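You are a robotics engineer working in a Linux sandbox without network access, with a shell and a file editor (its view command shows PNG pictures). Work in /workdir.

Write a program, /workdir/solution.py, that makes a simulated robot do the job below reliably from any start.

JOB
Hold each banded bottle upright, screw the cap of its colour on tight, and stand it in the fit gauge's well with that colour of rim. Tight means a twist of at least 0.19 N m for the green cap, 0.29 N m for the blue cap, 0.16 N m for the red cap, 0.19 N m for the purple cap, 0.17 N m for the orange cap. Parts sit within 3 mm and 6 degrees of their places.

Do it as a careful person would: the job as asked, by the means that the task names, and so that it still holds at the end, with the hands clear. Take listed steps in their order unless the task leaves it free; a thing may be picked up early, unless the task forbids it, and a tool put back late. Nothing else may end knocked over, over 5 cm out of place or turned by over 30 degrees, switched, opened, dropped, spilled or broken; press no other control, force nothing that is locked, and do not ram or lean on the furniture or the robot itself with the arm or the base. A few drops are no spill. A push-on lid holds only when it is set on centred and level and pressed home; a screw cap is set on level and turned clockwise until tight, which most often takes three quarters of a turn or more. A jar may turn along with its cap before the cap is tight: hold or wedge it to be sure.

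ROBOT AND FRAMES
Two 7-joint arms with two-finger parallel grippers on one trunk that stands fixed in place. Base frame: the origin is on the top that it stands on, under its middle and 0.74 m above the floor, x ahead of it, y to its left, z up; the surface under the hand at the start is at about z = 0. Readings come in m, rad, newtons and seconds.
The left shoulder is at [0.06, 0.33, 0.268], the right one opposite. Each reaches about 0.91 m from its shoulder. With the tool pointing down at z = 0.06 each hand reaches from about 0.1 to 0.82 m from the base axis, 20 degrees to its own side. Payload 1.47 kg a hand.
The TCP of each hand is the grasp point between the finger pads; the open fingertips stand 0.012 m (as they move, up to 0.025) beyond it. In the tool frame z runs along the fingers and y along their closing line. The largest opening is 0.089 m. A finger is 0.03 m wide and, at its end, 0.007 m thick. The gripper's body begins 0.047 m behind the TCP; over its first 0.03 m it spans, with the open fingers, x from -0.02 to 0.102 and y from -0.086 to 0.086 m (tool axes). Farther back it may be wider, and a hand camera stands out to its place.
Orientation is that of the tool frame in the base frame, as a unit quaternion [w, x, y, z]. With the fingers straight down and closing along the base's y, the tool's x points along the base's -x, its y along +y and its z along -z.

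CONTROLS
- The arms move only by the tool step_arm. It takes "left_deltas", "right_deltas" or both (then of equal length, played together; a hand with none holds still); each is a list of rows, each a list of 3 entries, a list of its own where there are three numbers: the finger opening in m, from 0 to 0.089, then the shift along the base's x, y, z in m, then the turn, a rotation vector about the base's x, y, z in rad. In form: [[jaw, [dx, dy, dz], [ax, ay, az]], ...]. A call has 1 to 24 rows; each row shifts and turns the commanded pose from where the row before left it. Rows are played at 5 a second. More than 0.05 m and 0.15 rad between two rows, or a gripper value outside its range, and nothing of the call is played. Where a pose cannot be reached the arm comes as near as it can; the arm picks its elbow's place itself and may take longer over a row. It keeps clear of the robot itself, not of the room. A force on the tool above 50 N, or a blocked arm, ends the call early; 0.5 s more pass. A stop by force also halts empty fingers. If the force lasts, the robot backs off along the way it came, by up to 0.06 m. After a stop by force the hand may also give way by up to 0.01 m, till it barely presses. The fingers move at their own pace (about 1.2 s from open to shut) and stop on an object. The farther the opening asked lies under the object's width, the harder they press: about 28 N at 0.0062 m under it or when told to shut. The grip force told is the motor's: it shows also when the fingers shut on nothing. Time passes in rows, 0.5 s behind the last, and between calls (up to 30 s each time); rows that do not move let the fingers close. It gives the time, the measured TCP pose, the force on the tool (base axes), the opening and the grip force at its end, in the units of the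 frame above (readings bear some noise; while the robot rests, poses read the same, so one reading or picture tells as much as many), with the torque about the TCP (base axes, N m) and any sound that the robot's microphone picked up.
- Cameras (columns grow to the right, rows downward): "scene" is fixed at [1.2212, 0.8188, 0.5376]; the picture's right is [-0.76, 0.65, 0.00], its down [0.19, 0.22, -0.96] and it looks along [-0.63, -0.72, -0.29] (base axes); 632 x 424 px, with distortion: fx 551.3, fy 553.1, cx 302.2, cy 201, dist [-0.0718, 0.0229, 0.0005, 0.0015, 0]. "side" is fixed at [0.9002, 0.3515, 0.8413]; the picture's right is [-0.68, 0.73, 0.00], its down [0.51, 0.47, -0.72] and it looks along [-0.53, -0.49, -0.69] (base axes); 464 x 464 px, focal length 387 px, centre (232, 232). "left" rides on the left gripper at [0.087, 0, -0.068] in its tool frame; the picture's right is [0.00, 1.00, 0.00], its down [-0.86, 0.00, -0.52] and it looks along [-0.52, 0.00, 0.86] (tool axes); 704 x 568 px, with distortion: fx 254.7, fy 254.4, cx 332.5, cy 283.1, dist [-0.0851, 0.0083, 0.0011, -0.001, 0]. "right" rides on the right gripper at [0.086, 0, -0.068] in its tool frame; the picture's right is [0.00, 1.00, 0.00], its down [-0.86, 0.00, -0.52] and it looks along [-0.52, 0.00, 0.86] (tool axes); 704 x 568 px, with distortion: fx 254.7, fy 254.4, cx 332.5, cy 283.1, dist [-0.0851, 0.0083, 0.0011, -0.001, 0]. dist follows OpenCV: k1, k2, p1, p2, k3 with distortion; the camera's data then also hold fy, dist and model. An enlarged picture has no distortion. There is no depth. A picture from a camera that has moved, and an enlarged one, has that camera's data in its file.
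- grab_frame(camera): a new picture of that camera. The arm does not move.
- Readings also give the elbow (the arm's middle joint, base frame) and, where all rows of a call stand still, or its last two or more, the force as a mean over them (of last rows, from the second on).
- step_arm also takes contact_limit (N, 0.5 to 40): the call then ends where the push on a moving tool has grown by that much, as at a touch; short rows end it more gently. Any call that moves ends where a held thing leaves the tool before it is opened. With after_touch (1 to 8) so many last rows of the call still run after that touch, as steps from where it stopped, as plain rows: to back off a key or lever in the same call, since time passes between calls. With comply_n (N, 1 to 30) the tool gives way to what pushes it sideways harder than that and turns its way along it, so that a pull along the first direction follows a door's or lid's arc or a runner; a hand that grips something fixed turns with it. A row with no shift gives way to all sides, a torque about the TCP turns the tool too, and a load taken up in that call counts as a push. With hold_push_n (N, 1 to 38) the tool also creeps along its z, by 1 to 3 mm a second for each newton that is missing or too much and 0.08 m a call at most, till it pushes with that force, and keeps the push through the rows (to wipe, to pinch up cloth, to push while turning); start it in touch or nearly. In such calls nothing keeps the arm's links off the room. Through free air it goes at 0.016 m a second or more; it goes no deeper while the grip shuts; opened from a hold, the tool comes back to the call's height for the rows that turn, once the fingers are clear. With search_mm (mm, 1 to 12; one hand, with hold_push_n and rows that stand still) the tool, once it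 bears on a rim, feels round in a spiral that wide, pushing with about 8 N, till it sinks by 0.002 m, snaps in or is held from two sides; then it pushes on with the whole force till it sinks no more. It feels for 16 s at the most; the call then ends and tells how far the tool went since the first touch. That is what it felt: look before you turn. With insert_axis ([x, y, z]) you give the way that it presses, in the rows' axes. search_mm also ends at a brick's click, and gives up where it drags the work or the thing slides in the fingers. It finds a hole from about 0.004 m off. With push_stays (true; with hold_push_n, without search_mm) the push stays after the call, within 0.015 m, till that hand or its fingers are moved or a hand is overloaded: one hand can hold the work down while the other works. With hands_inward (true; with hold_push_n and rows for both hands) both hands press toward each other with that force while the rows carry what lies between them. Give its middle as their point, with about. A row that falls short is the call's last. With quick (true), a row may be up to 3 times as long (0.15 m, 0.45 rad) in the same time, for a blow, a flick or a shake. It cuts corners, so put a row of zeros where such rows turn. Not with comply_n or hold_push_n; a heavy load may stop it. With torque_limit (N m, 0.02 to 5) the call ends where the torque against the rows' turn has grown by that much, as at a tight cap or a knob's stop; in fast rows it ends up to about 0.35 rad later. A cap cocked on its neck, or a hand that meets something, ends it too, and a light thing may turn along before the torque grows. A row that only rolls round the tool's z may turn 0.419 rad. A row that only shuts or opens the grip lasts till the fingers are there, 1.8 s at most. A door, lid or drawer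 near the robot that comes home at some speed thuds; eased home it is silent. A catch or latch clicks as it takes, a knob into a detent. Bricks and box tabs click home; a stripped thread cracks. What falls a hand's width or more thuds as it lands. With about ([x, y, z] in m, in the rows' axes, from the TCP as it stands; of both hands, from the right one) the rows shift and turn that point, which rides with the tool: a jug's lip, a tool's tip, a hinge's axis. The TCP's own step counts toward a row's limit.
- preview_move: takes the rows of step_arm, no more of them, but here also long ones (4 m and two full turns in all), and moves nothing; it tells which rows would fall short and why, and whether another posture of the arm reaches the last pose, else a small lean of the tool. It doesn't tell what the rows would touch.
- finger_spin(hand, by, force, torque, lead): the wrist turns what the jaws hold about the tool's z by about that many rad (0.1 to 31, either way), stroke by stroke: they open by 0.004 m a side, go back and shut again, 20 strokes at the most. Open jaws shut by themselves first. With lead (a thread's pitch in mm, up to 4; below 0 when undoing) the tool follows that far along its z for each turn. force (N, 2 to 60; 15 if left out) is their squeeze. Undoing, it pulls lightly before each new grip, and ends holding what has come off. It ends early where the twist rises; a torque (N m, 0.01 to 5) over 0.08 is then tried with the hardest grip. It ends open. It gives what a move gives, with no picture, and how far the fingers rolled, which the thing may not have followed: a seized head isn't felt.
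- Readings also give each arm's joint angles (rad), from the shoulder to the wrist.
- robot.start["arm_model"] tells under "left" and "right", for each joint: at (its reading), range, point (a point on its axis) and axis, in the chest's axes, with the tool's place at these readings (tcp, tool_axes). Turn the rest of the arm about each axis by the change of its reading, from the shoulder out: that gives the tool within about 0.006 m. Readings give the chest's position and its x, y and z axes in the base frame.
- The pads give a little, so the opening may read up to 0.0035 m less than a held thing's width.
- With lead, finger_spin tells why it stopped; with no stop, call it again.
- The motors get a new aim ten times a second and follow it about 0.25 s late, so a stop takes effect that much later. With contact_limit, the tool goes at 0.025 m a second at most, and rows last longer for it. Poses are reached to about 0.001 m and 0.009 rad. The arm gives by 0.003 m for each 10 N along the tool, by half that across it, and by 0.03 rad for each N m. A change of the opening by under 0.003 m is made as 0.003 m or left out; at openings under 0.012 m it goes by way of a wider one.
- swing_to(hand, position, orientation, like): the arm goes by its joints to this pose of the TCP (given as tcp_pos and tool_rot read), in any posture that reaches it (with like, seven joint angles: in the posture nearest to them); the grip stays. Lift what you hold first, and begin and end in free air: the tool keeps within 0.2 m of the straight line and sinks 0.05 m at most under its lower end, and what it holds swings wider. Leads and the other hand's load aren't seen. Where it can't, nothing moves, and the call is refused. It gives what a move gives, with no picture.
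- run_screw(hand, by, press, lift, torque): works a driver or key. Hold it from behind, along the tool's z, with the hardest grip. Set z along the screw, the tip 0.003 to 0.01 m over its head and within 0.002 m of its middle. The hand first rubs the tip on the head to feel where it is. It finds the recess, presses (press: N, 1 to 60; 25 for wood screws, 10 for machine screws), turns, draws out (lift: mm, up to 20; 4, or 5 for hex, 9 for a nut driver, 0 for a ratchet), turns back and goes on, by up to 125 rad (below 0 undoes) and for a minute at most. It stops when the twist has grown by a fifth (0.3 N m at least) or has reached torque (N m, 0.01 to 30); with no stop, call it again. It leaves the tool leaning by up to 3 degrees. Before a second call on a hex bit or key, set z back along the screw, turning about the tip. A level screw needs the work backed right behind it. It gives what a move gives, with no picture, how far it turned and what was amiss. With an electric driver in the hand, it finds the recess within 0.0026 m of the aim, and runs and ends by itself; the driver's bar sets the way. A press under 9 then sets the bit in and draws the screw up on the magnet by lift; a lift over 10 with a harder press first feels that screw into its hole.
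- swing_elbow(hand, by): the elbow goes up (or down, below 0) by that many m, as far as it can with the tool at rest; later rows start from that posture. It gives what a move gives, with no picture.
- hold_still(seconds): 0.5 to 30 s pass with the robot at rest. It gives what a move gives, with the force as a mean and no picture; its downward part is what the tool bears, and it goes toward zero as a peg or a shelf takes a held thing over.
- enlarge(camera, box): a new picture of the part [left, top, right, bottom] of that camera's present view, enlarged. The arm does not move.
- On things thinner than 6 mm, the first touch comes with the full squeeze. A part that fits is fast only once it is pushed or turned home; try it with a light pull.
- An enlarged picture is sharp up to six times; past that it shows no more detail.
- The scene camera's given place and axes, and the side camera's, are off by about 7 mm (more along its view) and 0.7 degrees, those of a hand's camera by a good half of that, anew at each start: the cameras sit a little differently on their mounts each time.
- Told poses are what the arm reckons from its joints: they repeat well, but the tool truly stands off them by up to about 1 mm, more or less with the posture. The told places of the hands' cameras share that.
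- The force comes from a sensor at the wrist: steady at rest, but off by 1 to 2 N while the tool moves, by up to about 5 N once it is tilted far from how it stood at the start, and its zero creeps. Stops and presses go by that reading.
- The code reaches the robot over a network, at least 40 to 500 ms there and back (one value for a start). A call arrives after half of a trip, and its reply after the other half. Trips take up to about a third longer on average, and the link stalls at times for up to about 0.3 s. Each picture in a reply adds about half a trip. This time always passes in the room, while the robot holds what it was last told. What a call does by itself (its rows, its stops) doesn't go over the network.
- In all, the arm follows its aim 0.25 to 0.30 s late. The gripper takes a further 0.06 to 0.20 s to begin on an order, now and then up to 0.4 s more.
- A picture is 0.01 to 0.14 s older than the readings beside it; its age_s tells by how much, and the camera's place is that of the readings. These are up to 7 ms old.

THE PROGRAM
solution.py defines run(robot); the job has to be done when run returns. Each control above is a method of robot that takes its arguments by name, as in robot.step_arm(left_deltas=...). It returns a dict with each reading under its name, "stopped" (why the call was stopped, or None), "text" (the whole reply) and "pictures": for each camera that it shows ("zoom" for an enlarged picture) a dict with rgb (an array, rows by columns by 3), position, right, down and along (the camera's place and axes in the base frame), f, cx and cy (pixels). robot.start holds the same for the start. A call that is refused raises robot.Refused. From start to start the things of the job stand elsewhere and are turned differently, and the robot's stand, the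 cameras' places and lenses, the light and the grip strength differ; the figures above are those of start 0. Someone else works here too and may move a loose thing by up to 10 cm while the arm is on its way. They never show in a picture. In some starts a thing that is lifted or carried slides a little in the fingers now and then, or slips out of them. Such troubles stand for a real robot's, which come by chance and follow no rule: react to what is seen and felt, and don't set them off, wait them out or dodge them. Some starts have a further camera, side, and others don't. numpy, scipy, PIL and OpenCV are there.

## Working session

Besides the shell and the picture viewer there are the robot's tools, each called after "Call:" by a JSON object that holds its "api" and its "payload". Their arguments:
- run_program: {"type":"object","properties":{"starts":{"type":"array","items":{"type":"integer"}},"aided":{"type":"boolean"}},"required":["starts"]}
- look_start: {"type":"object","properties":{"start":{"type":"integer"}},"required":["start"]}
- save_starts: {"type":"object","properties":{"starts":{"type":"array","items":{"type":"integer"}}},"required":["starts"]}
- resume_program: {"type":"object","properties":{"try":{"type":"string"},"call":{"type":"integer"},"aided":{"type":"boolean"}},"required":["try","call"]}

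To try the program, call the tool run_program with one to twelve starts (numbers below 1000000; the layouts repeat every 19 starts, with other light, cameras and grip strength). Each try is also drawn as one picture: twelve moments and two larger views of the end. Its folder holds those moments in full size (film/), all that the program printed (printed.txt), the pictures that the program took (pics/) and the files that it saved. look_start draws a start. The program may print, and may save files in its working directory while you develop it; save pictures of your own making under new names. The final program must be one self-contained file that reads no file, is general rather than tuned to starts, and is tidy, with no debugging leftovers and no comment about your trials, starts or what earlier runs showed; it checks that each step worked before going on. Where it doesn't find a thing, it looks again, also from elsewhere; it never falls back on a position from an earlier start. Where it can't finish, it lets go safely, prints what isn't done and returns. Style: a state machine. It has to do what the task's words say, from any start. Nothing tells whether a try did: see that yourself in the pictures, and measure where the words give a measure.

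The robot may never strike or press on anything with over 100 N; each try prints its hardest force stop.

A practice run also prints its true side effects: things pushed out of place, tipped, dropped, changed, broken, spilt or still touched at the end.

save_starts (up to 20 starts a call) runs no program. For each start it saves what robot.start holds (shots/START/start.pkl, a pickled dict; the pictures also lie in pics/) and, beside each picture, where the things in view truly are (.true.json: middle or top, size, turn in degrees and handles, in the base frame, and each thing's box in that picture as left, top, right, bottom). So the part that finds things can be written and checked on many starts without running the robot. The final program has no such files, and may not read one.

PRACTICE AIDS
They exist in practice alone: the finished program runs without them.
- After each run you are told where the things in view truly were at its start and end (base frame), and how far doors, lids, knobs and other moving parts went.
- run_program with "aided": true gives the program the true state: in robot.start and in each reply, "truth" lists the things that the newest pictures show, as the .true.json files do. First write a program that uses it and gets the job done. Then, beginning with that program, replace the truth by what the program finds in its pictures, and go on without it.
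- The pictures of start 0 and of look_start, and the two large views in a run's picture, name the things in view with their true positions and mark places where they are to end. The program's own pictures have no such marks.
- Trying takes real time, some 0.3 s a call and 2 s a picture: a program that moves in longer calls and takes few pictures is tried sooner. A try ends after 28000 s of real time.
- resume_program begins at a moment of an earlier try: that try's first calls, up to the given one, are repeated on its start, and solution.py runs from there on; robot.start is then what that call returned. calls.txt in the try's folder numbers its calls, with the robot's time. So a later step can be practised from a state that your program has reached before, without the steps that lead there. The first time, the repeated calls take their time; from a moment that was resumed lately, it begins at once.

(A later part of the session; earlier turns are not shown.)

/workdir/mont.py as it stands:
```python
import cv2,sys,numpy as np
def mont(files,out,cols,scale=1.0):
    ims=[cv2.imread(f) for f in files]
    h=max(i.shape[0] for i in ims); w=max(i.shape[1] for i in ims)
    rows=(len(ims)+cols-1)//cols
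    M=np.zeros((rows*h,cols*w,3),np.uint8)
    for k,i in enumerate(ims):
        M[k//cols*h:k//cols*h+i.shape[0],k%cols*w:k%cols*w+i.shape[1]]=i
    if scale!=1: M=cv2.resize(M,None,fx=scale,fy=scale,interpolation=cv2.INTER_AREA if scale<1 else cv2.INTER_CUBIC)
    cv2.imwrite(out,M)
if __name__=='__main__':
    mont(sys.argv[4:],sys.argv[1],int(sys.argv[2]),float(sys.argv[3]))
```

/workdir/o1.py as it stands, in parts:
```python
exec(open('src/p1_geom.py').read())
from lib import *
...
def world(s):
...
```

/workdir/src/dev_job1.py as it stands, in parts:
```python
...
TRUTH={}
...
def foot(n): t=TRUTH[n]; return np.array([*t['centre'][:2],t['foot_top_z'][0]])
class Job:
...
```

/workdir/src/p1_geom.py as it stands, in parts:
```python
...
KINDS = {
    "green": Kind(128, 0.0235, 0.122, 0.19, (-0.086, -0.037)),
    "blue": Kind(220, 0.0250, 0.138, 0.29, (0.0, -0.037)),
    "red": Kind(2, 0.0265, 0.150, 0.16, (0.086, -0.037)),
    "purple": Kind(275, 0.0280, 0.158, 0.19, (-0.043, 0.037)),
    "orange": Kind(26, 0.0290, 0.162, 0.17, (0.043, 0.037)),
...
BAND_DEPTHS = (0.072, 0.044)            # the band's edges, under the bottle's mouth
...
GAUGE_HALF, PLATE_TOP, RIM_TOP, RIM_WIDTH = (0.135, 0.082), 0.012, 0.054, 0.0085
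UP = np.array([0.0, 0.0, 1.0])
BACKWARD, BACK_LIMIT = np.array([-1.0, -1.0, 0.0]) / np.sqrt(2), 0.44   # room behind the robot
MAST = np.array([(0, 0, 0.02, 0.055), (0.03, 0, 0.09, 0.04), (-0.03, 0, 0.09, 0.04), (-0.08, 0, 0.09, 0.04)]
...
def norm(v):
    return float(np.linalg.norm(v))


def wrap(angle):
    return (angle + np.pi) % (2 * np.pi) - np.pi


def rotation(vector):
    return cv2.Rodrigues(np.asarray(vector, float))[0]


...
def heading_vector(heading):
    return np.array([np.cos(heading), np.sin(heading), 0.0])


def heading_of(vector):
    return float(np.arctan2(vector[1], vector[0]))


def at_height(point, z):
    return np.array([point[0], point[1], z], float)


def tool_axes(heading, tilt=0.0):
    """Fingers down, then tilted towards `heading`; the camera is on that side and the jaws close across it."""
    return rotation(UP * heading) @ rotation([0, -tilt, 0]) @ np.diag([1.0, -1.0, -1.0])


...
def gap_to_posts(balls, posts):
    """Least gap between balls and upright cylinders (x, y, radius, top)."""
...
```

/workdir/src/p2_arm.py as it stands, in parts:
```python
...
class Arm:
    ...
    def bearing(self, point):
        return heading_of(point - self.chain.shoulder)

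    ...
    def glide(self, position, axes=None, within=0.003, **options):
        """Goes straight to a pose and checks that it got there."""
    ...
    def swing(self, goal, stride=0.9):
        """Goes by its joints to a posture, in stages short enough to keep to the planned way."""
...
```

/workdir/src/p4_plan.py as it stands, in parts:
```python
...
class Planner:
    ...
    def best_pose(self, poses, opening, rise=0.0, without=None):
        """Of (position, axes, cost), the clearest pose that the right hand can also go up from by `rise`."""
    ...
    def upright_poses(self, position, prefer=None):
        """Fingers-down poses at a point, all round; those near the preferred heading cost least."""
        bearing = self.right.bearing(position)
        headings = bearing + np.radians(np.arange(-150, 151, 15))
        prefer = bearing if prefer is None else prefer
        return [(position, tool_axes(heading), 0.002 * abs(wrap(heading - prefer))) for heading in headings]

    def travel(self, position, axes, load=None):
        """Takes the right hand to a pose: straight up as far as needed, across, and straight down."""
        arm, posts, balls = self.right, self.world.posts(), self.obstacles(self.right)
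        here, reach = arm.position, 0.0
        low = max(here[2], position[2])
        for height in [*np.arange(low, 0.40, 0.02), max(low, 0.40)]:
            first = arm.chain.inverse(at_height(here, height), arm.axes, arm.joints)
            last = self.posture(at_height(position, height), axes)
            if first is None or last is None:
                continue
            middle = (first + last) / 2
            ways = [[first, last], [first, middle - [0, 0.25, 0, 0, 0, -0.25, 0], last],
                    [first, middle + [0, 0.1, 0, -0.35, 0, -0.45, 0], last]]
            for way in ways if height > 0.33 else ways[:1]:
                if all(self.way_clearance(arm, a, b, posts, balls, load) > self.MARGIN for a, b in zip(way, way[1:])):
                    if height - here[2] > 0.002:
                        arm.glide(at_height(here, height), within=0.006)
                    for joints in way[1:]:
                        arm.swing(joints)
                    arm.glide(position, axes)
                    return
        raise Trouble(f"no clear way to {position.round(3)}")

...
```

```bash
cd /workdir && cut -c1-330 runs/010_start10/printed.txt | sed "s/'size': \[[^]]*\], //g; s/'name': //g; s/'box': \[[^]]*\]//g" | head -150
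```

```text
[4.0] park l [0.5852 0.5508 0.3438] F [0.1 0.2 0.1] Tz -0.01 gap 0.0888 0.0 q [-0.39  0.2  -0.01  1.5   0.    1.3  -2.4 ]
[8.1] flip l [0.6407 0.4964 0.3671] F [0.7 0.3 0.1] Tz -0.02 gap 0.0888 0.0 q [ 2.28 -0.28 -2.49  1.44 -0.06  1.2  -2.36]
[15.8] over r [ 0.4469 -0.1436  0.3308] F [-0.3 -0.3 -0.1] Tz 0.02 gap 0.0888 0.1 q [ 0.45 -0.54  0.    2.43  0.    0.74  0.  ]
stand [ 0.5  -0.09  0.  ] -115.0 0.04
[64.6] high l [ 0.5414 -0.0006  0.2212] F [0.2 0.1 0.5] Tz -0.01 gap 0.08 0.0 q [ 2.61 -1.01 -2.13  1.63  0.72  1.25 -2.08]
[67.4] wait l [ 0.5417 -0.0003  0.0719] F [0.  0.7 0.6] Tz 0.06 gap 0.08 0.1 q [ 2.61 -1.44 -2.1   1.51  0.38  1.15 -2.12]
== purple tilt 15.0
moved [0. 0. 0.]
[78.6] neck r [ 0.6375 -0.6028  0.1666] F [-0.2 -0.2 -0.5] Tz 0.01 gap 0.0347 28.1 q [-0.42  0.44 -0.02  1.71  0.01  0.73 -0.  ]
[80.1] lifted r [ 0.6385 -0.6031  0.1971] F [ 0.  -0.1 -0.6] Tz -0.01 gap 0.0347 27.7 q [-0.42  0.41 -0.02  1.66  0.01  0.8  -0.  ]
{'purple banded bottle', 'centre': [0.641, -0.604, 0.11], 'yaw': 148.0, 'tilt': 0, 'foot_top_z': [0.031, 0.189]}
{'purple banded bottle', 'centre': [0.5, -0.09, 0.092], 'yaw': -158.0, 'tilt': 0, 'foot_top_z': [0.013, 0.171]}
   STOP step_arm stopped in row 8 (right hand): the force on the tool changed by as much as was asked; the commanded pose now lies on the row's line, as far along as t
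[91.5] down r [ 0.4982 -0.0904  0.1666] F [-0.3 -0.3  0.2] Tz 0.01 gap 0.0347 27.9 q [ 0.48  0.02  0.03  2.3  -0.01  0.56  0.01]
dz -0.0004985796811863841
{'purple banded bottle', 'centre': [0.5, -0.09, 0.079], 'yaw': -158.0, 'tilt': 0, 'foot_top_z': [0.0, 0.158]}
[99.8] hold l [ 0.5032 -0.0814  0.0661] F [0.5 0.2 1.1] Tz -0.05 gap 0.0536 27.9 q [ 2.71 -1.46 -2.06  1.61  0.42  0.94 -2.15]
{'purple banded bottle', 'centre': [0.5, -0.09, 0.079], 'yaw': -159.0, 'tilt': 0, 'foot_top_z': [0.0, 0.158]}
[106.2] feel r [ 0.4996 -0.0903  0.165 ] F [-0.2 -0.5  0. ] Tz 0.02 gap 0.0339 27.5 q [ 0.46  0.17  0.04  2.02 -0.    0.95 -0.64]
   dF [-0.265  -0.0977 -0.2006] [0.1 0.2 1.1]
[114.5] feel r [ 0.5002 -0.0905  0.1655] F [ 0.3  0.6 -0.3] Tz -0.07 gap 0.0339 28.0 q [ 0.55  0.17 -0.05  2.02  0.01  0.94  0.93]
   dF [ 0.2159 -1.2018 -0.0959] [-0.3 -0.5  1.1]
moved [0. 0. 0.]
[129.1] cap r [ 0.3281 -0.026   0.0315] F [ 0.  -0.3 -0.5] Tz 0.0 gap 0.0413 27.7 q [ 0.79  0.18  0.05  2.48 -0.01  0.48  0.79]
{'purple cap', 'centre': [0.328, -0.026, 0.042], 'yaw': 54.0, 'tilt': 1, 'foot_top_z': [0.033, 0.052]}
off [-0.001  0.    -0.175]
   STOP step_arm stopped in row 8 (right hand): the force on the tool changed by as much as was asked; the commanded pose now lies on the row's line, as far along as t
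[143.7] touch r [ 0.4996 -0.0897  0.175 ] F [-0.5 -0.4  0.6] Tz 0.0 gap 0.0413 27.4 q [ 0.48  0.15  0.03  2.01 -0.01  0.97 -2.74]
err [0. 0. 0.] depth 0.010000000000000009
{'purple cap', 'centre': [0.5, -0.09, 0.157], 'yaw': -124.0, 'tilt': 0, 'foot_top_z': [0.147, 0.166]} {'purple banded bottle', 'centre': [0.5, -0.09, 0.079], 'yaw': -159.0, 'tilt': 0, 'foot_top_z': [0.0, 0.158]}
[157.1] stroke 5.49 r [ 0.4999 -0.0901  0.1718] F [-1.1 -0.8  3.9] Tz 0.04 gap 0.0413 27.7 q [ 0.78  0.16 -0.29  2.02  0.06  0.96  2.75]
[163.7] back r [ 0.4998 -0.0898  0.1676] F [-0.1 -0.4 -0.4] Tz 0.0 gap 0.0499 0.0 q [ 0.31  0.17  0.2   2.02 -0.04  0.96 -2.68]
[165.7] regrip r [ 0.4998 -0.0899  0.1677] F [-0.4  0.   0. ] Tz -0.01 gap 0.0413 26.9 q [ 0.31  0.17  0.2   2.02 -0.04  0.96 -2.67]
   STOP step_arm stopped in row 14 (right hand): the torque grew by the amount asked; the commanded pose is now the measured one
[171.0] stroke 7.37 r [ 0.5001 -0.0897  0.1666] F [-0.8 -0.4  0.5] Tz -0.11 gap 0.0413 26.9 q [ 0.43  0.17  0.07  2.02 -0.02  0.96 -0.79]
(0.14, -0.13, 168, -159) (0.16, -0.19, 165, -159) (0.21, -0.22, 162, -159) (0.24, -0.24, 160, -159) (0.26, -0.26, 157, -159) (0.31, -0.28, 154, -159) (0.35, -0.33, 151, -159)
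{'purple cap', 'centre': [0.5, -0.09, 0.152], 'yaw': 151.0, 'tilt': 0, 'foot_top_z': [0.143, 0.161]} {'purple banded bottle', 'centre': [0.5, -0.09, 0.079], 'yaw': -159.0, 'tilt': 0, 'foot_top_z': [0.0, 0.158]}
[186.1] free r [ 0.5001 -0.0894  0.1665] F [-0.2 -0.6 -0.3] Tz 0.0 gap 0.0413 27.4 q [ 0.45  0.17  0.05  2.01 -0.02  0.96 -0.45]
[192.8] over well r [ 0.5103 -0.3031  0.2435] F [-0.3 -0.5 -0.6] Tz -0.01 gap 0.0413 27.0 q [ 0.22 -0.07 -0.15  2.07 -0.01  1.14  0.01]
[ 0.5102 -0.3031  0.012 ] {'purple banded bottle', 'centre': [0.51, -0.304, 0.156], 'yaw': 148.0, 'tilt': 0, 'foot_top_z': [0.077, 0.235]}
   STOP step_arm stopped in row 21 (right hand): the force on the tool changed by as much as was asked; the commanded pose now lies on the row's line, as far along as 
[199.7] in well r [ 0.5097 -0.3041  0.1806] F [-0.2 -0.5  0.1] Tz 0.0 gap 0.0413 27.3 q [ 0.21 -0.01 -0.15  2.2  -0.    0.95  0.01]
err [0. 0. 0.] dz 0.0020999999999999908
[ 0.5102 -0.3031  0.012 ] {'purple banded bottle', 'centre': [0.511, -0.304, 0.093], 'yaw': 148.0, 'tilt': 0, 'foot_top_z': [0.014, 0.172]}
== green tilt 15.0
moved [0. 0. 0.]
[213.9] neck r [ 0.7241 -0.4179  0.1358] F [-0.2 -0.1  0.1] Tz 0.01 gap 0.0344 27.2 q [-0.09  0.59 -0.02  1.57 -0.11  0.73  0.4 ]
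[215.2] lifted r [ 0.7233 -0.4176  0.1651] F [-0.4 -0.1 -0.7] Tz 0.0 gap 0.0344 28.1 q [-0.1   0.56 -0.01  1.54 -0.1   0.8   0.38]
{'green banded bottle', 'centre': [0.725, -0.419, 0.095], 'yaw': 135.0, 'tilt': 0, 'foot_top_z': [0.034, 0.156]}
{'green banded bottle', 'centre': [0.499, -0.09, 0.072], 'yaw': -171.0, 'tilt': 1, 'foot_top_z': [0.011, 0.133]}
   STOP step_arm stopped in row 7 (right hand): the force on the tool changed by as much as was asked; the commanded pose now lies on the row's line, as far along as t
[225.1] down r [ 0.4968 -0.0914  0.132 ] F [-0.2 -0.3  0.3] Tz 0.01 gap 0.0344 28.2 q [ 0.4   0.08  0.1   2.34 -0.03  0.46  0.03]
dz 0.0009014203188136283
{'green banded bottle', 'centre': [0.499, -0.092, 0.061], 'yaw': -171.0, 'tilt': 0, 'foot_top_z': [0.0, 0.122]}
[233.3] hold l [ 0.5035 -0.0816  0.0667] F [0.2 0.7 0.7] Tz 0.02 gap 0.0464 27.2 q [ 2.72 -1.46 -2.06  1.6   0.41  0.95 -2.14]
{'green banded bottle', 'centre': [0.499, -0.092, 0.061], 'yaw': -171.0, 'tilt': 0, 'foot_top_z': [0.0, 0.122]}
[239.3] feel r [ 0.5002 -0.0898  0.1294] F [ 0.3 -0.9  0. ] Tz 0.02 gap 0.0347 28.1 q [ 0.38  0.23  0.13  2.06 -0.04  0.86 -0.6 ]
   dF [-0.1472  0.6229  0.1016] [-0.5  1.3  0.4]
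[247.3] feel r [ 0.4998 -0.0911  0.1299] F [-1.  -2.5  0.2] Tz 0.1 gap 0.0347 28.5 q [ 0.51  0.22 -0.01  2.07  0.    0.86  0.93]
   dF [-0.0268  2.5494 -0.4   ] [1.1 3.1 0.5]
moved [0. 0. 0.]
[261.2] cap r [ 0.2842 -0.0841  0.0309] F [-0.2 -0.4 -0.2] Tz 0.0 gap 0.0416 27.5 q [ 0.77 -0.01  0.06  2.74  0.01  0.41  1.04]
{'green cap', 'centre': [0.286, -0.084, 0.044], 'yaw': 54.0, 'tilt': 0, 'foot_top_z': [0.035, 0.053]}
off [ 0.    -0.002 -0.143]
   STOP step_arm stopped in row 9 (right hand): the force on the tool changed by as much as was asked; the commanded pose now lies on the row's line, as far along as t
[276.5] touch r [ 0.5005 -0.0918  0.1356] F [-0.5  0.1  0.1] Tz 0.02 gap 0.0416 27.5 q [ 0.48  0.21  0.02  2.06 -0.01  0.87 -2.76]
err [0.0015 0.     0.    ] depth 0.013399999999999995
{'green cap', 'centre': [0.5, -0.092, 0.121], 'yaw': -106.0, 'tilt': 0, 'foot_top_z': [0.111, 0.13]} {'green banded bottle', 'centre': [0.499, -0.092, 0.061], 'yaw': -171.0, 'tilt': 0, 'foot_top_z': [0.0, 0.122]}
[288.5] stroke 5.44 r [ 0.5011 -0.0916  0.1324] F [-3.6  0.9  3.6] Tz 0.04 gap 0.0416 27.5 q [ 0.93  0.25 -0.46  2.05  0.15  0.88  2.69]
[295.6] back r [ 0.5013 -0.0921  0.1318] F [ 0.  -0.6  0.2] Tz 0.01 gap 0.0504 0.1 q [ 0.38  0.22  0.12  2.06 -0.04  0.86 -2.62]
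[297.9] regrip r [ 0.5011 -0.0921  0.1318] F [-0.5 -0.3  0.2] Tz -0.02 gap 0.0416 26.7 q [ 0.38  0.22  0.12  2.06 -0.04  0.86 -2.62]
   STOP step_arm stopped in row 15 (right hand): the torque grew by the amount asked; the commanded pose is now the measured one
[303.2] stroke 7.29 r [ 0.5    -0.0924  0.1307] F [-1.1 -0.5  0.1] Tz -0.1 gap 0.0416 26.8 q [ 0.53  0.22 -0.04  2.06  0.    0.87 -0.77]
(0.12, -0.05, -173, -171) (0.17, -0.1, -176, -171) (0.2, -0.13, -179, -171) (0.22, -0.15, 178, -171) (0.27, -0.2, 175, -171) (0.31, -0.23, 173, -171) (0.33, -0.29, 169, -172)
{'green cap', 'centre': [0.501, -0.091, 0.116], 'yaw': 169.0, 'tilt': 0, 'foot_top_z': [0.107, 0.126]} {'green banded bottle', 'centre': [0.5, -0.091, 0.061], 'yaw': -172.0, 'tilt': 0, 'foot_top_z': [0.0, 0.122]}
[318.2] free r [ 0.5002 -0.0917  0.1306] F [-0.3  0.  -0.4] Tz -0.01 gap 0.0416 26.9 q [ 0.56  0.22 -0.07  2.05  0.02  0.87 -0.43]
[325.9] over well r [ 0.5407 -0.3833  0.2084] F [ 0.   0.1 -0.5] Tz -0.01 gap 0.0416 26.7 q [ 0.22  0.07 -0.33  2.02  0.03  1.05  0.5 ]
[ 0.5406 -0.3831  0.012 ] {'green banded bottle', 'centre': [0.542, -0.384, 0.138], 'yaw': 99.0, 'tilt': 0, 'foot_top_z': [0.077, 0.199]}
   STOP step_arm stopped in row 7 (right hand): the force on the tool changed by as much as was asked; the commanded pose now lies on the row's line, as far along as t
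[329.9] in well r [ 0.5417 -0.3834  0.1775] F [-1.1 -0.4  0. ] Tz 0.0 gap 0.0416 27.6 q [ 0.21  0.11 -0.33  2.06  0.04  0.98  0.5 ]
err [0.002 0.    0.   ] dz 0.03489999999999999
   TEXT step_arm ['the right tool went since the first touch: [-0.0056, -0.0031, -0.0002]']
[351.4] search r [ 0.5369 -0.3865  0.1442] F [3.9 1.  3.1] Tz 0.01 gap 0.0416 26.7 q [ 0.19  0.13 -0.32  2.15  0.05  0.85  0.45]
dz 0.0015999999999999903
[ 0.5406 -0.3831  0.012 ] {'green banded bottle', 'centre': [0.539, -0.387, 0.075], 'yaw': 101.0, 'tilt': 0, 'foot_top_z': [0.014, 0.136]}
== orange tilt 30.0
moved [0. 0. 0.]
[367.5] neck r [ 0.7419 -0.51    0.1761] F [-0.5  0.5 -0.3] Tz -0.03 gap 0.0347 26.8 q [-0.25  0.53 -0.01  1.68  0.01  0.41 -0.01]
[369.0] lifted r [ 0.7413 -0.5107  0.2062] F [-0.5 -0.1 -1.2] Tz 0.02 gap 0.0347 26.9 q [-0.25  0.49 -0.01  1.65  0.01  0.48 -0.01]
{'orange banded bottle', 'centre': [0.746, -0.512, 0.115], 'yaw': 75.0, 'tilt': 0, 'foot_top_z': [0.034, 0.196]}
{'orange banded bottle', 'centre': [0.5, -0.09, 0.093], 'yaw': 119.0, 'tilt': 0, 'foot_top_z': [0.012, 0.174]}
   STOP step_arm stopped in row 8 (right hand): the force on the tool changed by as much as was asked; the commanded pose now lies on the row's line, as far along as t
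[378.8] down r [ 0.4953 -0.0915  0.1722] F [-0.4 -0.1  0.4] Tz -0.01 gap 0.0347 26.5 q [ 0.48 -0.08  0.03  2.53  0.01  0.16 -0.  ]
dz -0.0002185842870421062
{'orange banded bottle', 'centre': [0.499, -0.09, 0.081], 'yaw': 119.0, 'tilt': 0, 'foot_top_z': [0.0, 0.162]}
[386.9] hold l [ 0.5035 -0.082   0.0666] F [-0.1  0.5  0.8] Tz 0.04 gap 0.0568 27.7 q [ 2.71 -1.47 -2.05  1.6   0.41  0.95 -2.14]
{'orange banded bottle', 'centre': [0.5, -0.091, 0.081], 'yaw': 119.0, 'tilt': 0, 'foot_top_z': [0.0, 0.162]}
[393.4] feel r [ 0.5005 -0.0894  0.1692] F [ 0.2 -0.3  0. ] Tz 0.03 gap 0.0347 28.0 q [ 0.52  0.17 -0.03  2.01  0.01  0.96 -0.64]
   dF [-0.0129  0.447  -0.0008] [-0.6  0.7  0.7]
[401.4] feel r [ 0.4996 -0.0903  0.1688] F [-0.9 -1.4  0.7] Tz 0.05 gap 0.0347 27.8 q [ 0.6   0.16 -0.11  2.02  0.02  0.96  0.92]
   dF [ 0.0668  0.8498 -0.5034] [0.4 1.5 0.7]
moved [0. 0. 0.]
[414.1] cap r [ 0.2287 -0.0427  0.0309] F [-0.2 -0.2  0.1] Tz 0.02 gap 0.0413 27.0 q [ 0.99 -0.    0.05  2.74  0.    0.41 -0.01]
{'orange cap', 'centre': [0.23, -0.042, 0.043], 'yaw': 53.0, 'tilt': 1, 'foot_top_z': [0.034, 0.053]}
off [ 0.    -0.001 -0.18 ]
   STOP step_arm stopped in row 4 (right hand): the force on the tool changed by as much as was asked; the commanded pose now lies on the row's line, as far along as t
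[427.8] touch r [ 0.4999 -0.0884  0.1892] F [-0.2 -0.3  0.1] Tz 0.01 gap 0.0413 27.5 q [ 0.57  0.14 -0.07  1.99  0.01  1.   -2.75]
err [0.     0.0025 0.    ] depth -0.00020000000000000573
{'orange cap', 'centre': [0.5, -0.088, 0.171], 'yaw': -180.0, 'tilt': 0, 'foot_top_z': [0.162, 0.18]} {'orange banded bottle', 'centre': [0.5, -0.091, 0.081], 'yaw': 119.0, 'tilt': 0, 'foot_top_z': [0.0, 0.162]}
   STOP step_arm stopped in row 4 (right hand): it sank and bears again, or is held from two sides; the commanded pose is now the measured one
   TEXT step_arm ['the right tool went since the first touch: [-0.0014, -0.0026, -0.0104]']
[433.6] search r [ 0.499  -0.0909  0.1786] F [0.9 0.  0.2] Tz -0.01 gap 0.0413 26.9 q [ 0.56  0.15 -0.06  2.01  0.    0.98 -2.75]
depth 0.010399999999999993
[445.8] stroke 5.51 r [ 0.4996 -0.0903  0.1752] F [-1.  -0.7  4.3] Tz 0.03 gap 0.0413 27.0 q [ 0.84  0.16 -0.35  2.02  0.06  0.97  2.76]
[452.6] back r [ 0.4992 -0.0912  0.1725] F [-0.3 -0.3 -0.4] Tz 0.01 gap 0.0504 0.1 q [ 0.38  0.16  0.13  2.02 -0.03  0.96 -2.69]
[454.6] regrip r [ 0.4992 -0.0909  0.1724] F [-0.1 -0.2 -0.2] Tz 0.0 gap 0.0416 27.4 q [ 0.38  0.16  0.13  2.02 -0.03  0.96 -2.68]
   STOP step_arm stopped in row 14 (right hand): the torque grew by the amount asked; the commanded pose is now the measured one
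[460.2] stroke 7.38 r [ 0.4994 -0.0908  0.1713] F [ 0.1 -0.3  0.3] Tz -0.09 gap 0.0416 27.0 q [ 0.48  0.16  0.02  2.02 -0.01  0.96 -0.81]
(0.13, -0.13, 111, 118) (0.13, -0.12, 109, 118) (0.17, -0.16, 106, 118) (0.21, -0.19, 103, 118) (0.23, -0.22, 100, 118) (0.28, -0.27, 97, 118) (0.3, -0.28, 95, 118)
{'orange cap', 'centre': [0.499, -0.091, 0.156], 'yaw': 95.0, 'tilt': 0, 'foot_top_z': [0.147, 0.165]} {'orange banded bottle', 'centre': [0.499, -0.091, 0.081], 'yaw': 118.0, 'tilt': 0, 'foot_top_z': [0.0, 0.162]}
[475.3] free r [ 0.4991 -0.0904  0.1711] F [-0.2 -0.3 -0.1] Tz 0.01 gap 0.0416 26.2 q [ 0.5   0.16 -0.    2.01 -0.    0.97 -0.46]
[480.5] over well r [ 0.5638 -0.2359  0.2489] F [-0.1 -0.4 -0.5] Tz 0.0 gap 0.0416 26.9 q [ 0.18  0.13  0.    1.82  0.    1.19 -0.  ]
[ 0.5643 -0.2363  0.012 ] {'orange banded bottle', 'centre': [0.564, -0.236, 0.159], 'yaw': 72.0, 'tilt': 0, 'foot_top_z': [0.078, 0.24]}
   STOP step_arm stopped in row 22 (right hand): the force on the tool changed by as much as was asked; the commanded pose now lies on the row's line, as far along as 
[487.4] in well r [ 0.5649 -0.2337  0.1851] F [-0.9 -0.4  0.7] Tz 0.01 gap 0.0416 26.9 q [ 0.18  0.18  0.    1.94 -0.    1.02  0.01]
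err [0.    0.003 0.   ] dz 0.001999999999999974
[ 0.5643 -0.2363  0.012 ] {'orange banded bottle', 'centre': [0.565, -0.234, 0.095], 'yaw': 72.0, 'tilt': 0, 'foot_top_z': [0.014, 0.176]}
== blue tilt 30.0
moved [0. 0. 0.]
[502.7] neck r [ 0.7924 -0.5838  0.1524] F [-0.2  0.1 -0.5] Tz 0.0 gap 0.0347 26.8 q [-0.32  0.82 -0.01  1.26  0.01  0.54  0.  ]
[504.2] lifted r [ 0.792  -0.5834  0.1828] F [-0.4  0.  -0.8] Tz 0.0 gap 0.0347 26.4 q [-0.33  0.78 -0.01  1.25  0.01  0.59 -0.01]
{'blue banded bottle', 'centre': [0.797, -0.585, 0.104], 'yaw': 45.0, 'tilt': 1, 'foot_top_z': [0.034, 0.173]}
{'blue banded bottle', 'centre': [0.499, -0.091, 0.081], 'yaw': 98.0, 'tilt': 0, 'foot_top_z': [0.012, 0.15]}
   STOP step_arm stopped in row 8 (right hand): the force on the tool changed by as much as was asked; the commanded pose now lies on the row's line, as far along as t
[516.3] down r [ 0.4943 -0.0922  0.1483] F [-0.4  0.7  0.5] Tz -0.03 gap 0.0344 26.3 q [ 0.47 -0.02  0.03  2.55 -0.01  0.08  0.01]
dz -0.00011858428704211721
{'blue banded bottle', 'centre': [0.498, -0.091, 0.069], 'yaw': 98.0, 'tilt': 0, 'foot_top_z': [0.0, 0.138]}
[524.9] hold l [ 0.5039 -0.0818  0.0661] F [-0.5  0.5  0.9] Tz 0.08 gap 0.0493 27.6 q [ 2.71 -1.48 -2.05  1.6   0.41  0.94 -2.14]
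{'blue banded bottle', 'centre': [0.5, -0.092, 0.069], 'yaw': 98.0, 'tilt': 0, 'foot_top_z': [0.0, 0.138]}
[531.2] feel r [ 0.4998 -0.091   0.1452] F [ 0.7 -1.1  0. ] Tz -0.01 gap 0.0347 27.6 q [ 0.51  0.2  -0.01  2.05  0.    0.89 -0.64]
   dF [-0.3425  1.1547 -0.4993] [-1.1  1.   0.8]
[539.2] feel r [ 0.4995 -0.0905  0.1458] F [-1.  -2.3  0.7] Tz 0.07 gap 0.0347 27.6 q [ 0.61  0.2  -0.12  2.05  0.03  0.9   0.91]
   dF [ 0.6337  2.795  -1.1942] [1.2 2.5 1.1]
moved [0. 0. 0.]
[551.2] cap r [0.2717 0.0162 0.0312] F [ 0.1 -0.1 -0.2] Tz 0.02 gap 0.0 21.5 q [ 0.98  0.18  0.04  2.48 -0.01  0.48  0.  ]
{'blue cap', 'centre': [0.255, -0.046, 0.013], 'yaw': 54.0, 'tilt': 0, 'foot_top_z': [0.004, 0.022]}
off [ 0.245 -0.046 -0.004]
[568.5] touch r [ 0.7417 -0.136   0.1454] F [-0.3  0.2 -0.1] Tz 0.0 gap 0.0 21.8 q [ 0.27  1.08  0.01  0.62 -0.02  1.44 -2.96]
err [-0.0035  0.      0.    ] depth 0.019600000000000006
{'blue cap', 'centre': [0.255, -0.046, 0.013], 'yaw': 54.0, 'tilt': 0, 'foot_top_z': [0.004, 0.022]} {'blue banded bottle', 'centre': [0.5, -0.092, 0.069], 'yaw': 99.0, 'tilt': 0, 'foot_top_z': [0.0, 0.138]}
```

```bash
cd /workdir && ls runs/010_start10/pics/*.png | xargs -n1 basename | tr '\n' ' ' | cut -c1-900; python3 mont.py v/a.png 3 0.9 $(ls runs/010_start10/pics/*right.png | sed -n 2,10p)
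```

```text
000_left.png 000_right.png 000_scene.png 000_side.png 010_right.png 014_right.png 018_right.png 022_right.png 025_right.png 029_right.png 033_right.png 038_right.png 043_right.png 054_right.png 059_right.png 066_left.png 071_right.png 072_left.png 076_left.png 077_right.png 093_right.png 100_right.png 105_left.png 106_right.png 110_left.png 121_left.png 124_left.png 126_left.png 128_left.png 130_left.png 132_left.png 135_left.png 143_right.png 148_right.png 153_right.png 157_right.png 162_left.png 166_right.png 167_left.png 171_left.png 172_right.png 187_right.png 192_right.png 196_left.png 197_right.png 201_left.png 212_left.png 214_left.png 216_left.png 218_left.png 220_left.png 222_left.png 224_left.png 232_right.png 240_right.png 245_right.png 249_right.png 254_left.png 258_right.png 259_left.png 262_left.png 263_right.png 277_right.png 282_right.png 286_left.png 287_right.png 290_le
```

View /workdir/v/a.png

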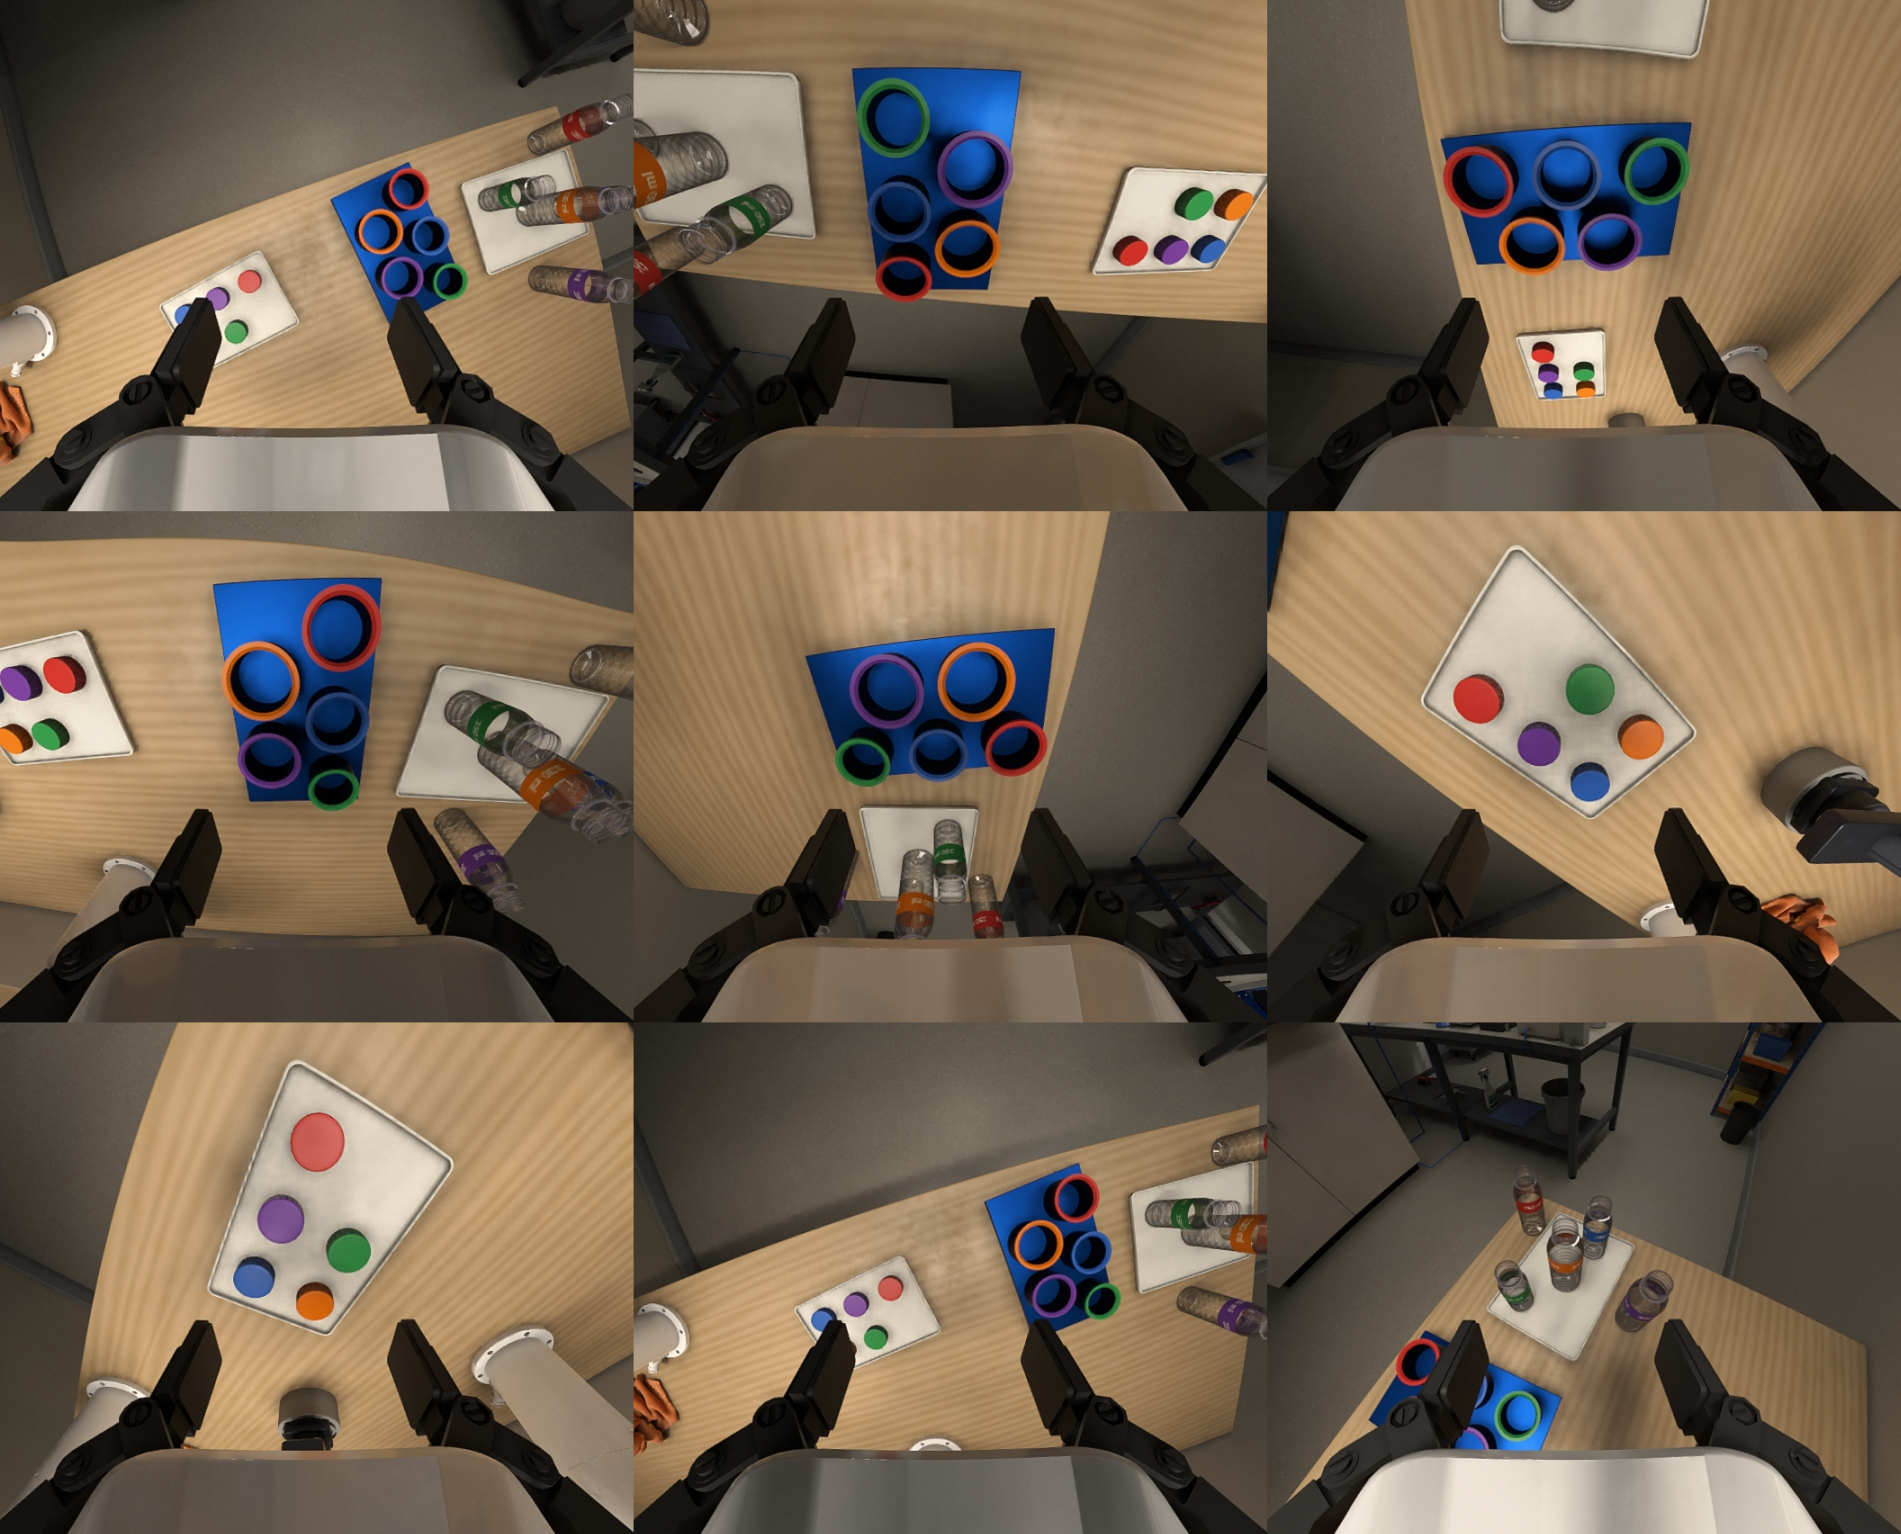

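```bash
cd /workdir/runs/010_start10/pics && python3 ../../../mont.py ../../../v/a.png 4 0.72 153_right.png 157_right.png 162_left.png 166_right.png 167_left.png 171_left.png 172_right.png 187_right.png 192_right.png 196_left.png 197_right.png 201_left.png 224_left.png 232_right.png 240_right.png 245_right.png
```

```text
(no output)
```

View /workdir/v/a.png

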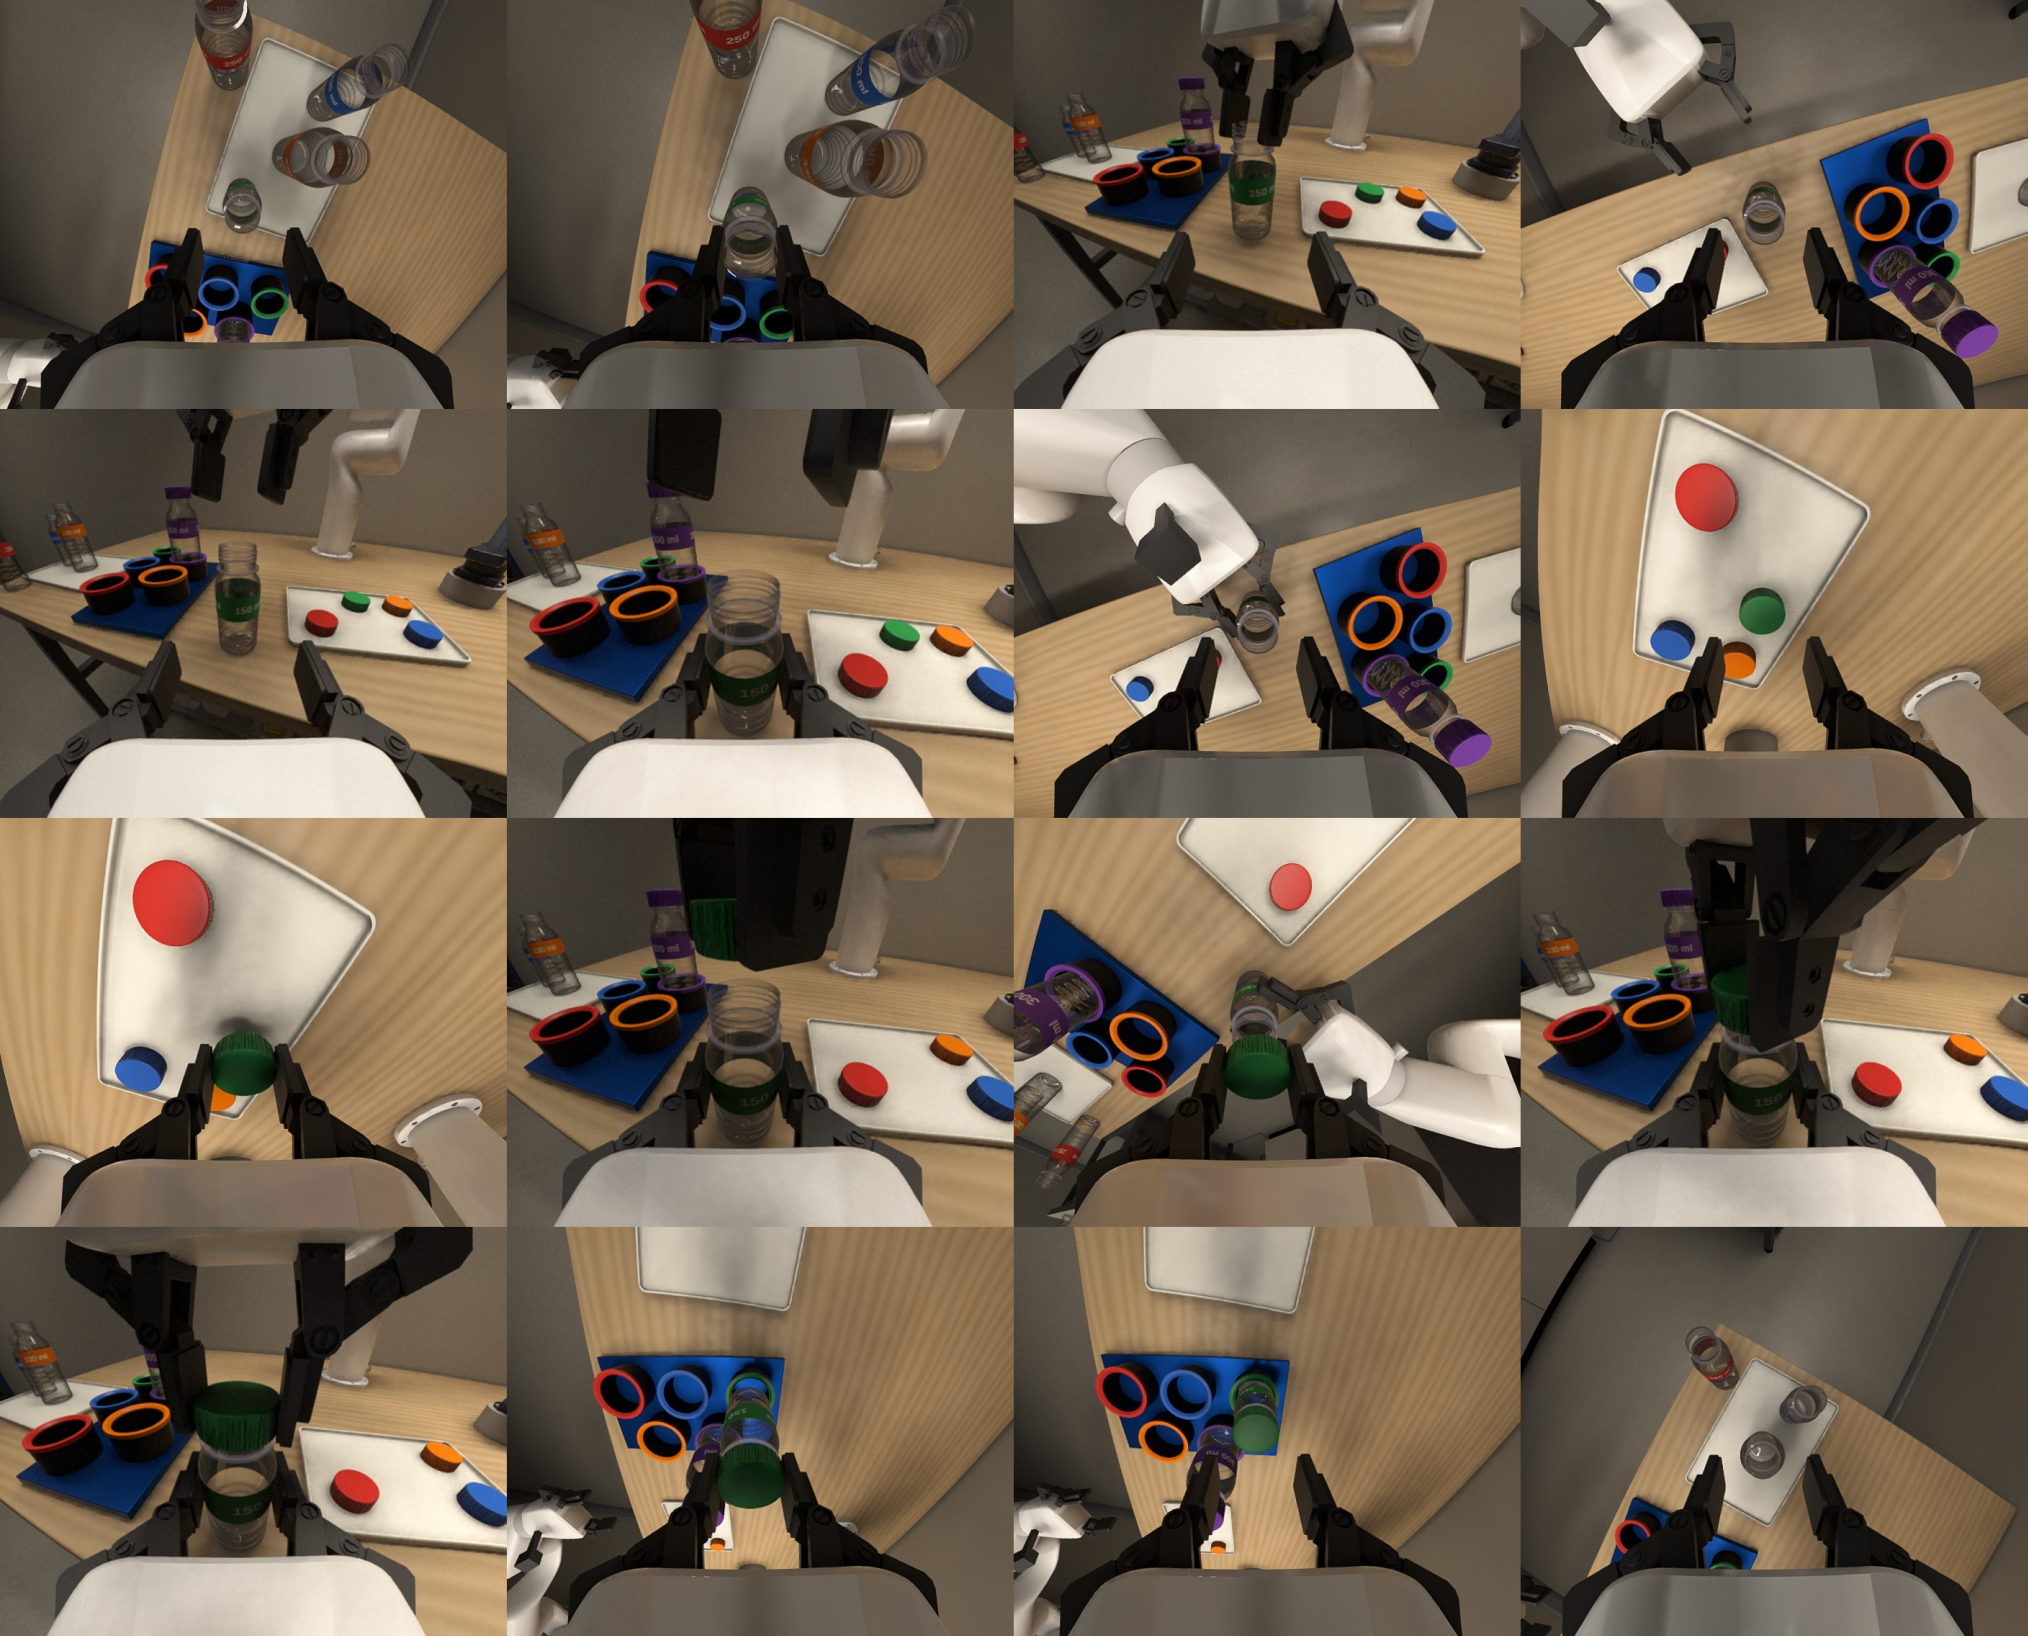

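```bash
cd /workdir && python3 - <<'E'
s=open('src/p4_plan.py').read()
s=s.replace('''    def travel(self''','''    def view_poses(self, colour, foot):
        """Poses that show a bottle's band aslant; those with another bottle in the line of sight cost most."""
        band = foot + (KINDS[colour].height - np.mean(BAND_DEPTHS)) * UP
        posts, poses = self.world.posts(without=colour), []
        for sight in np.radians(np.arange(0, 360, 20)):
            camera = at_height(band - 0.2 * heading_vector(sight), 0.295)
            line = np.array([(*(band + (camera - band) * t), 0.03) for t in np.linspace(0.1, 0.7, 7)])
            hidden = max(0.0, -gap_to_posts(line, posts))
            for axes in (tool_axes(sight + np.pi), tool_axes(sight, 0.95)):
                position = camera - axes @ CAMERA_IN_TOOL
                askew = abs(wrap(heading_of(axes[:, 0] + axes[:, 2]) - self.right.bearing(position)))
                if askew < (2.6 if axes[2, 2] < -0.9 else 0.9):
                    poses.append((position, axes, hidden + 0.002 * askew))
        return poses

    def travel(self''')
open('src/p4_plan.py','w').write(s)
s=open('src/p1_geom.py').read()
s=s.replace('''BACKWARD, BACK''','''CAMERA_IN_TOOL = np.array([0.086, 0.0, -0.068])
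BACKWARD, BACK''')
open('src/p1_geom.py','w').write(s)
E
cat > src/dev_t2.py <<'E'
import json
def run(robot):
    s=Job(robot); L,R,w,plan=s.left,s.right,s.world,s.plan; tags=[]
    def pic(t): s.pic(); tags.append(t)
    L.glide(at_height(L.position,max(.3,L.position[2])))
    L.swing(np.array([-.4,.2,0,1.5,0,1.3,-2.4]))
    L.swing(np.array([2.4,-.25,-2.65,1.45,0,1.2,-2.4]),stride=4)
    base=R.chain.shoulder*[1,1,0]
    for b,r,z,h,t in((45,.43,.33,45,.15),(5,.45,.32,-25,1.0),(-35,.45,.32,-5,1.0)):
        plan.travel(base+heading_vector(np.radians(b))*r+z*UP,tool_axes(np.radians(h),t)); pic('over')
    g=TRUTH['fit gauge']; Rz=rotation(UP*np.radians(g['yaw']))
    for c,k in KINDS.items():
        w.wells[c]=at_height(g['centre'],PLATE_TOP)+Rz@[*k.well,0]; w.caps[c]=foot(c+' cap'); w.bottles[c]=foot(c+' banded bottle')
    G=at_height(g['centre'],.21); az=R.bearing(G)
    for d in(-2.3,-.8,.8,2.3): plan.travel(G,tool_axes(az+d)); pic('gauge')
    C=at_height(np.mean(list(w.caps.values()),0),.15)
    for d in (0.6,-2.0):
        plan.travel(*plan.best_pose(plan.upright_poses(C,R.bearing(C)+d),.089)); pic('caps')
    for c in sorted(KINDS,key=lambda c:norm(w.bottles[c]-base))[::2]:
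        plan.travel(*plan.best_pose(plan.view_poses(c,w.bottles[c]),.089)); pic(c)
    json.dump(dict(tags=tags,truth=TRUTH),open('meta.json','w'))
E
cat src/p1_geom.py src/p2_arm.py src/p4_plan.py src/dev_job1.py src/dev_t2.py > solution.py
```

```text
(no output)
```

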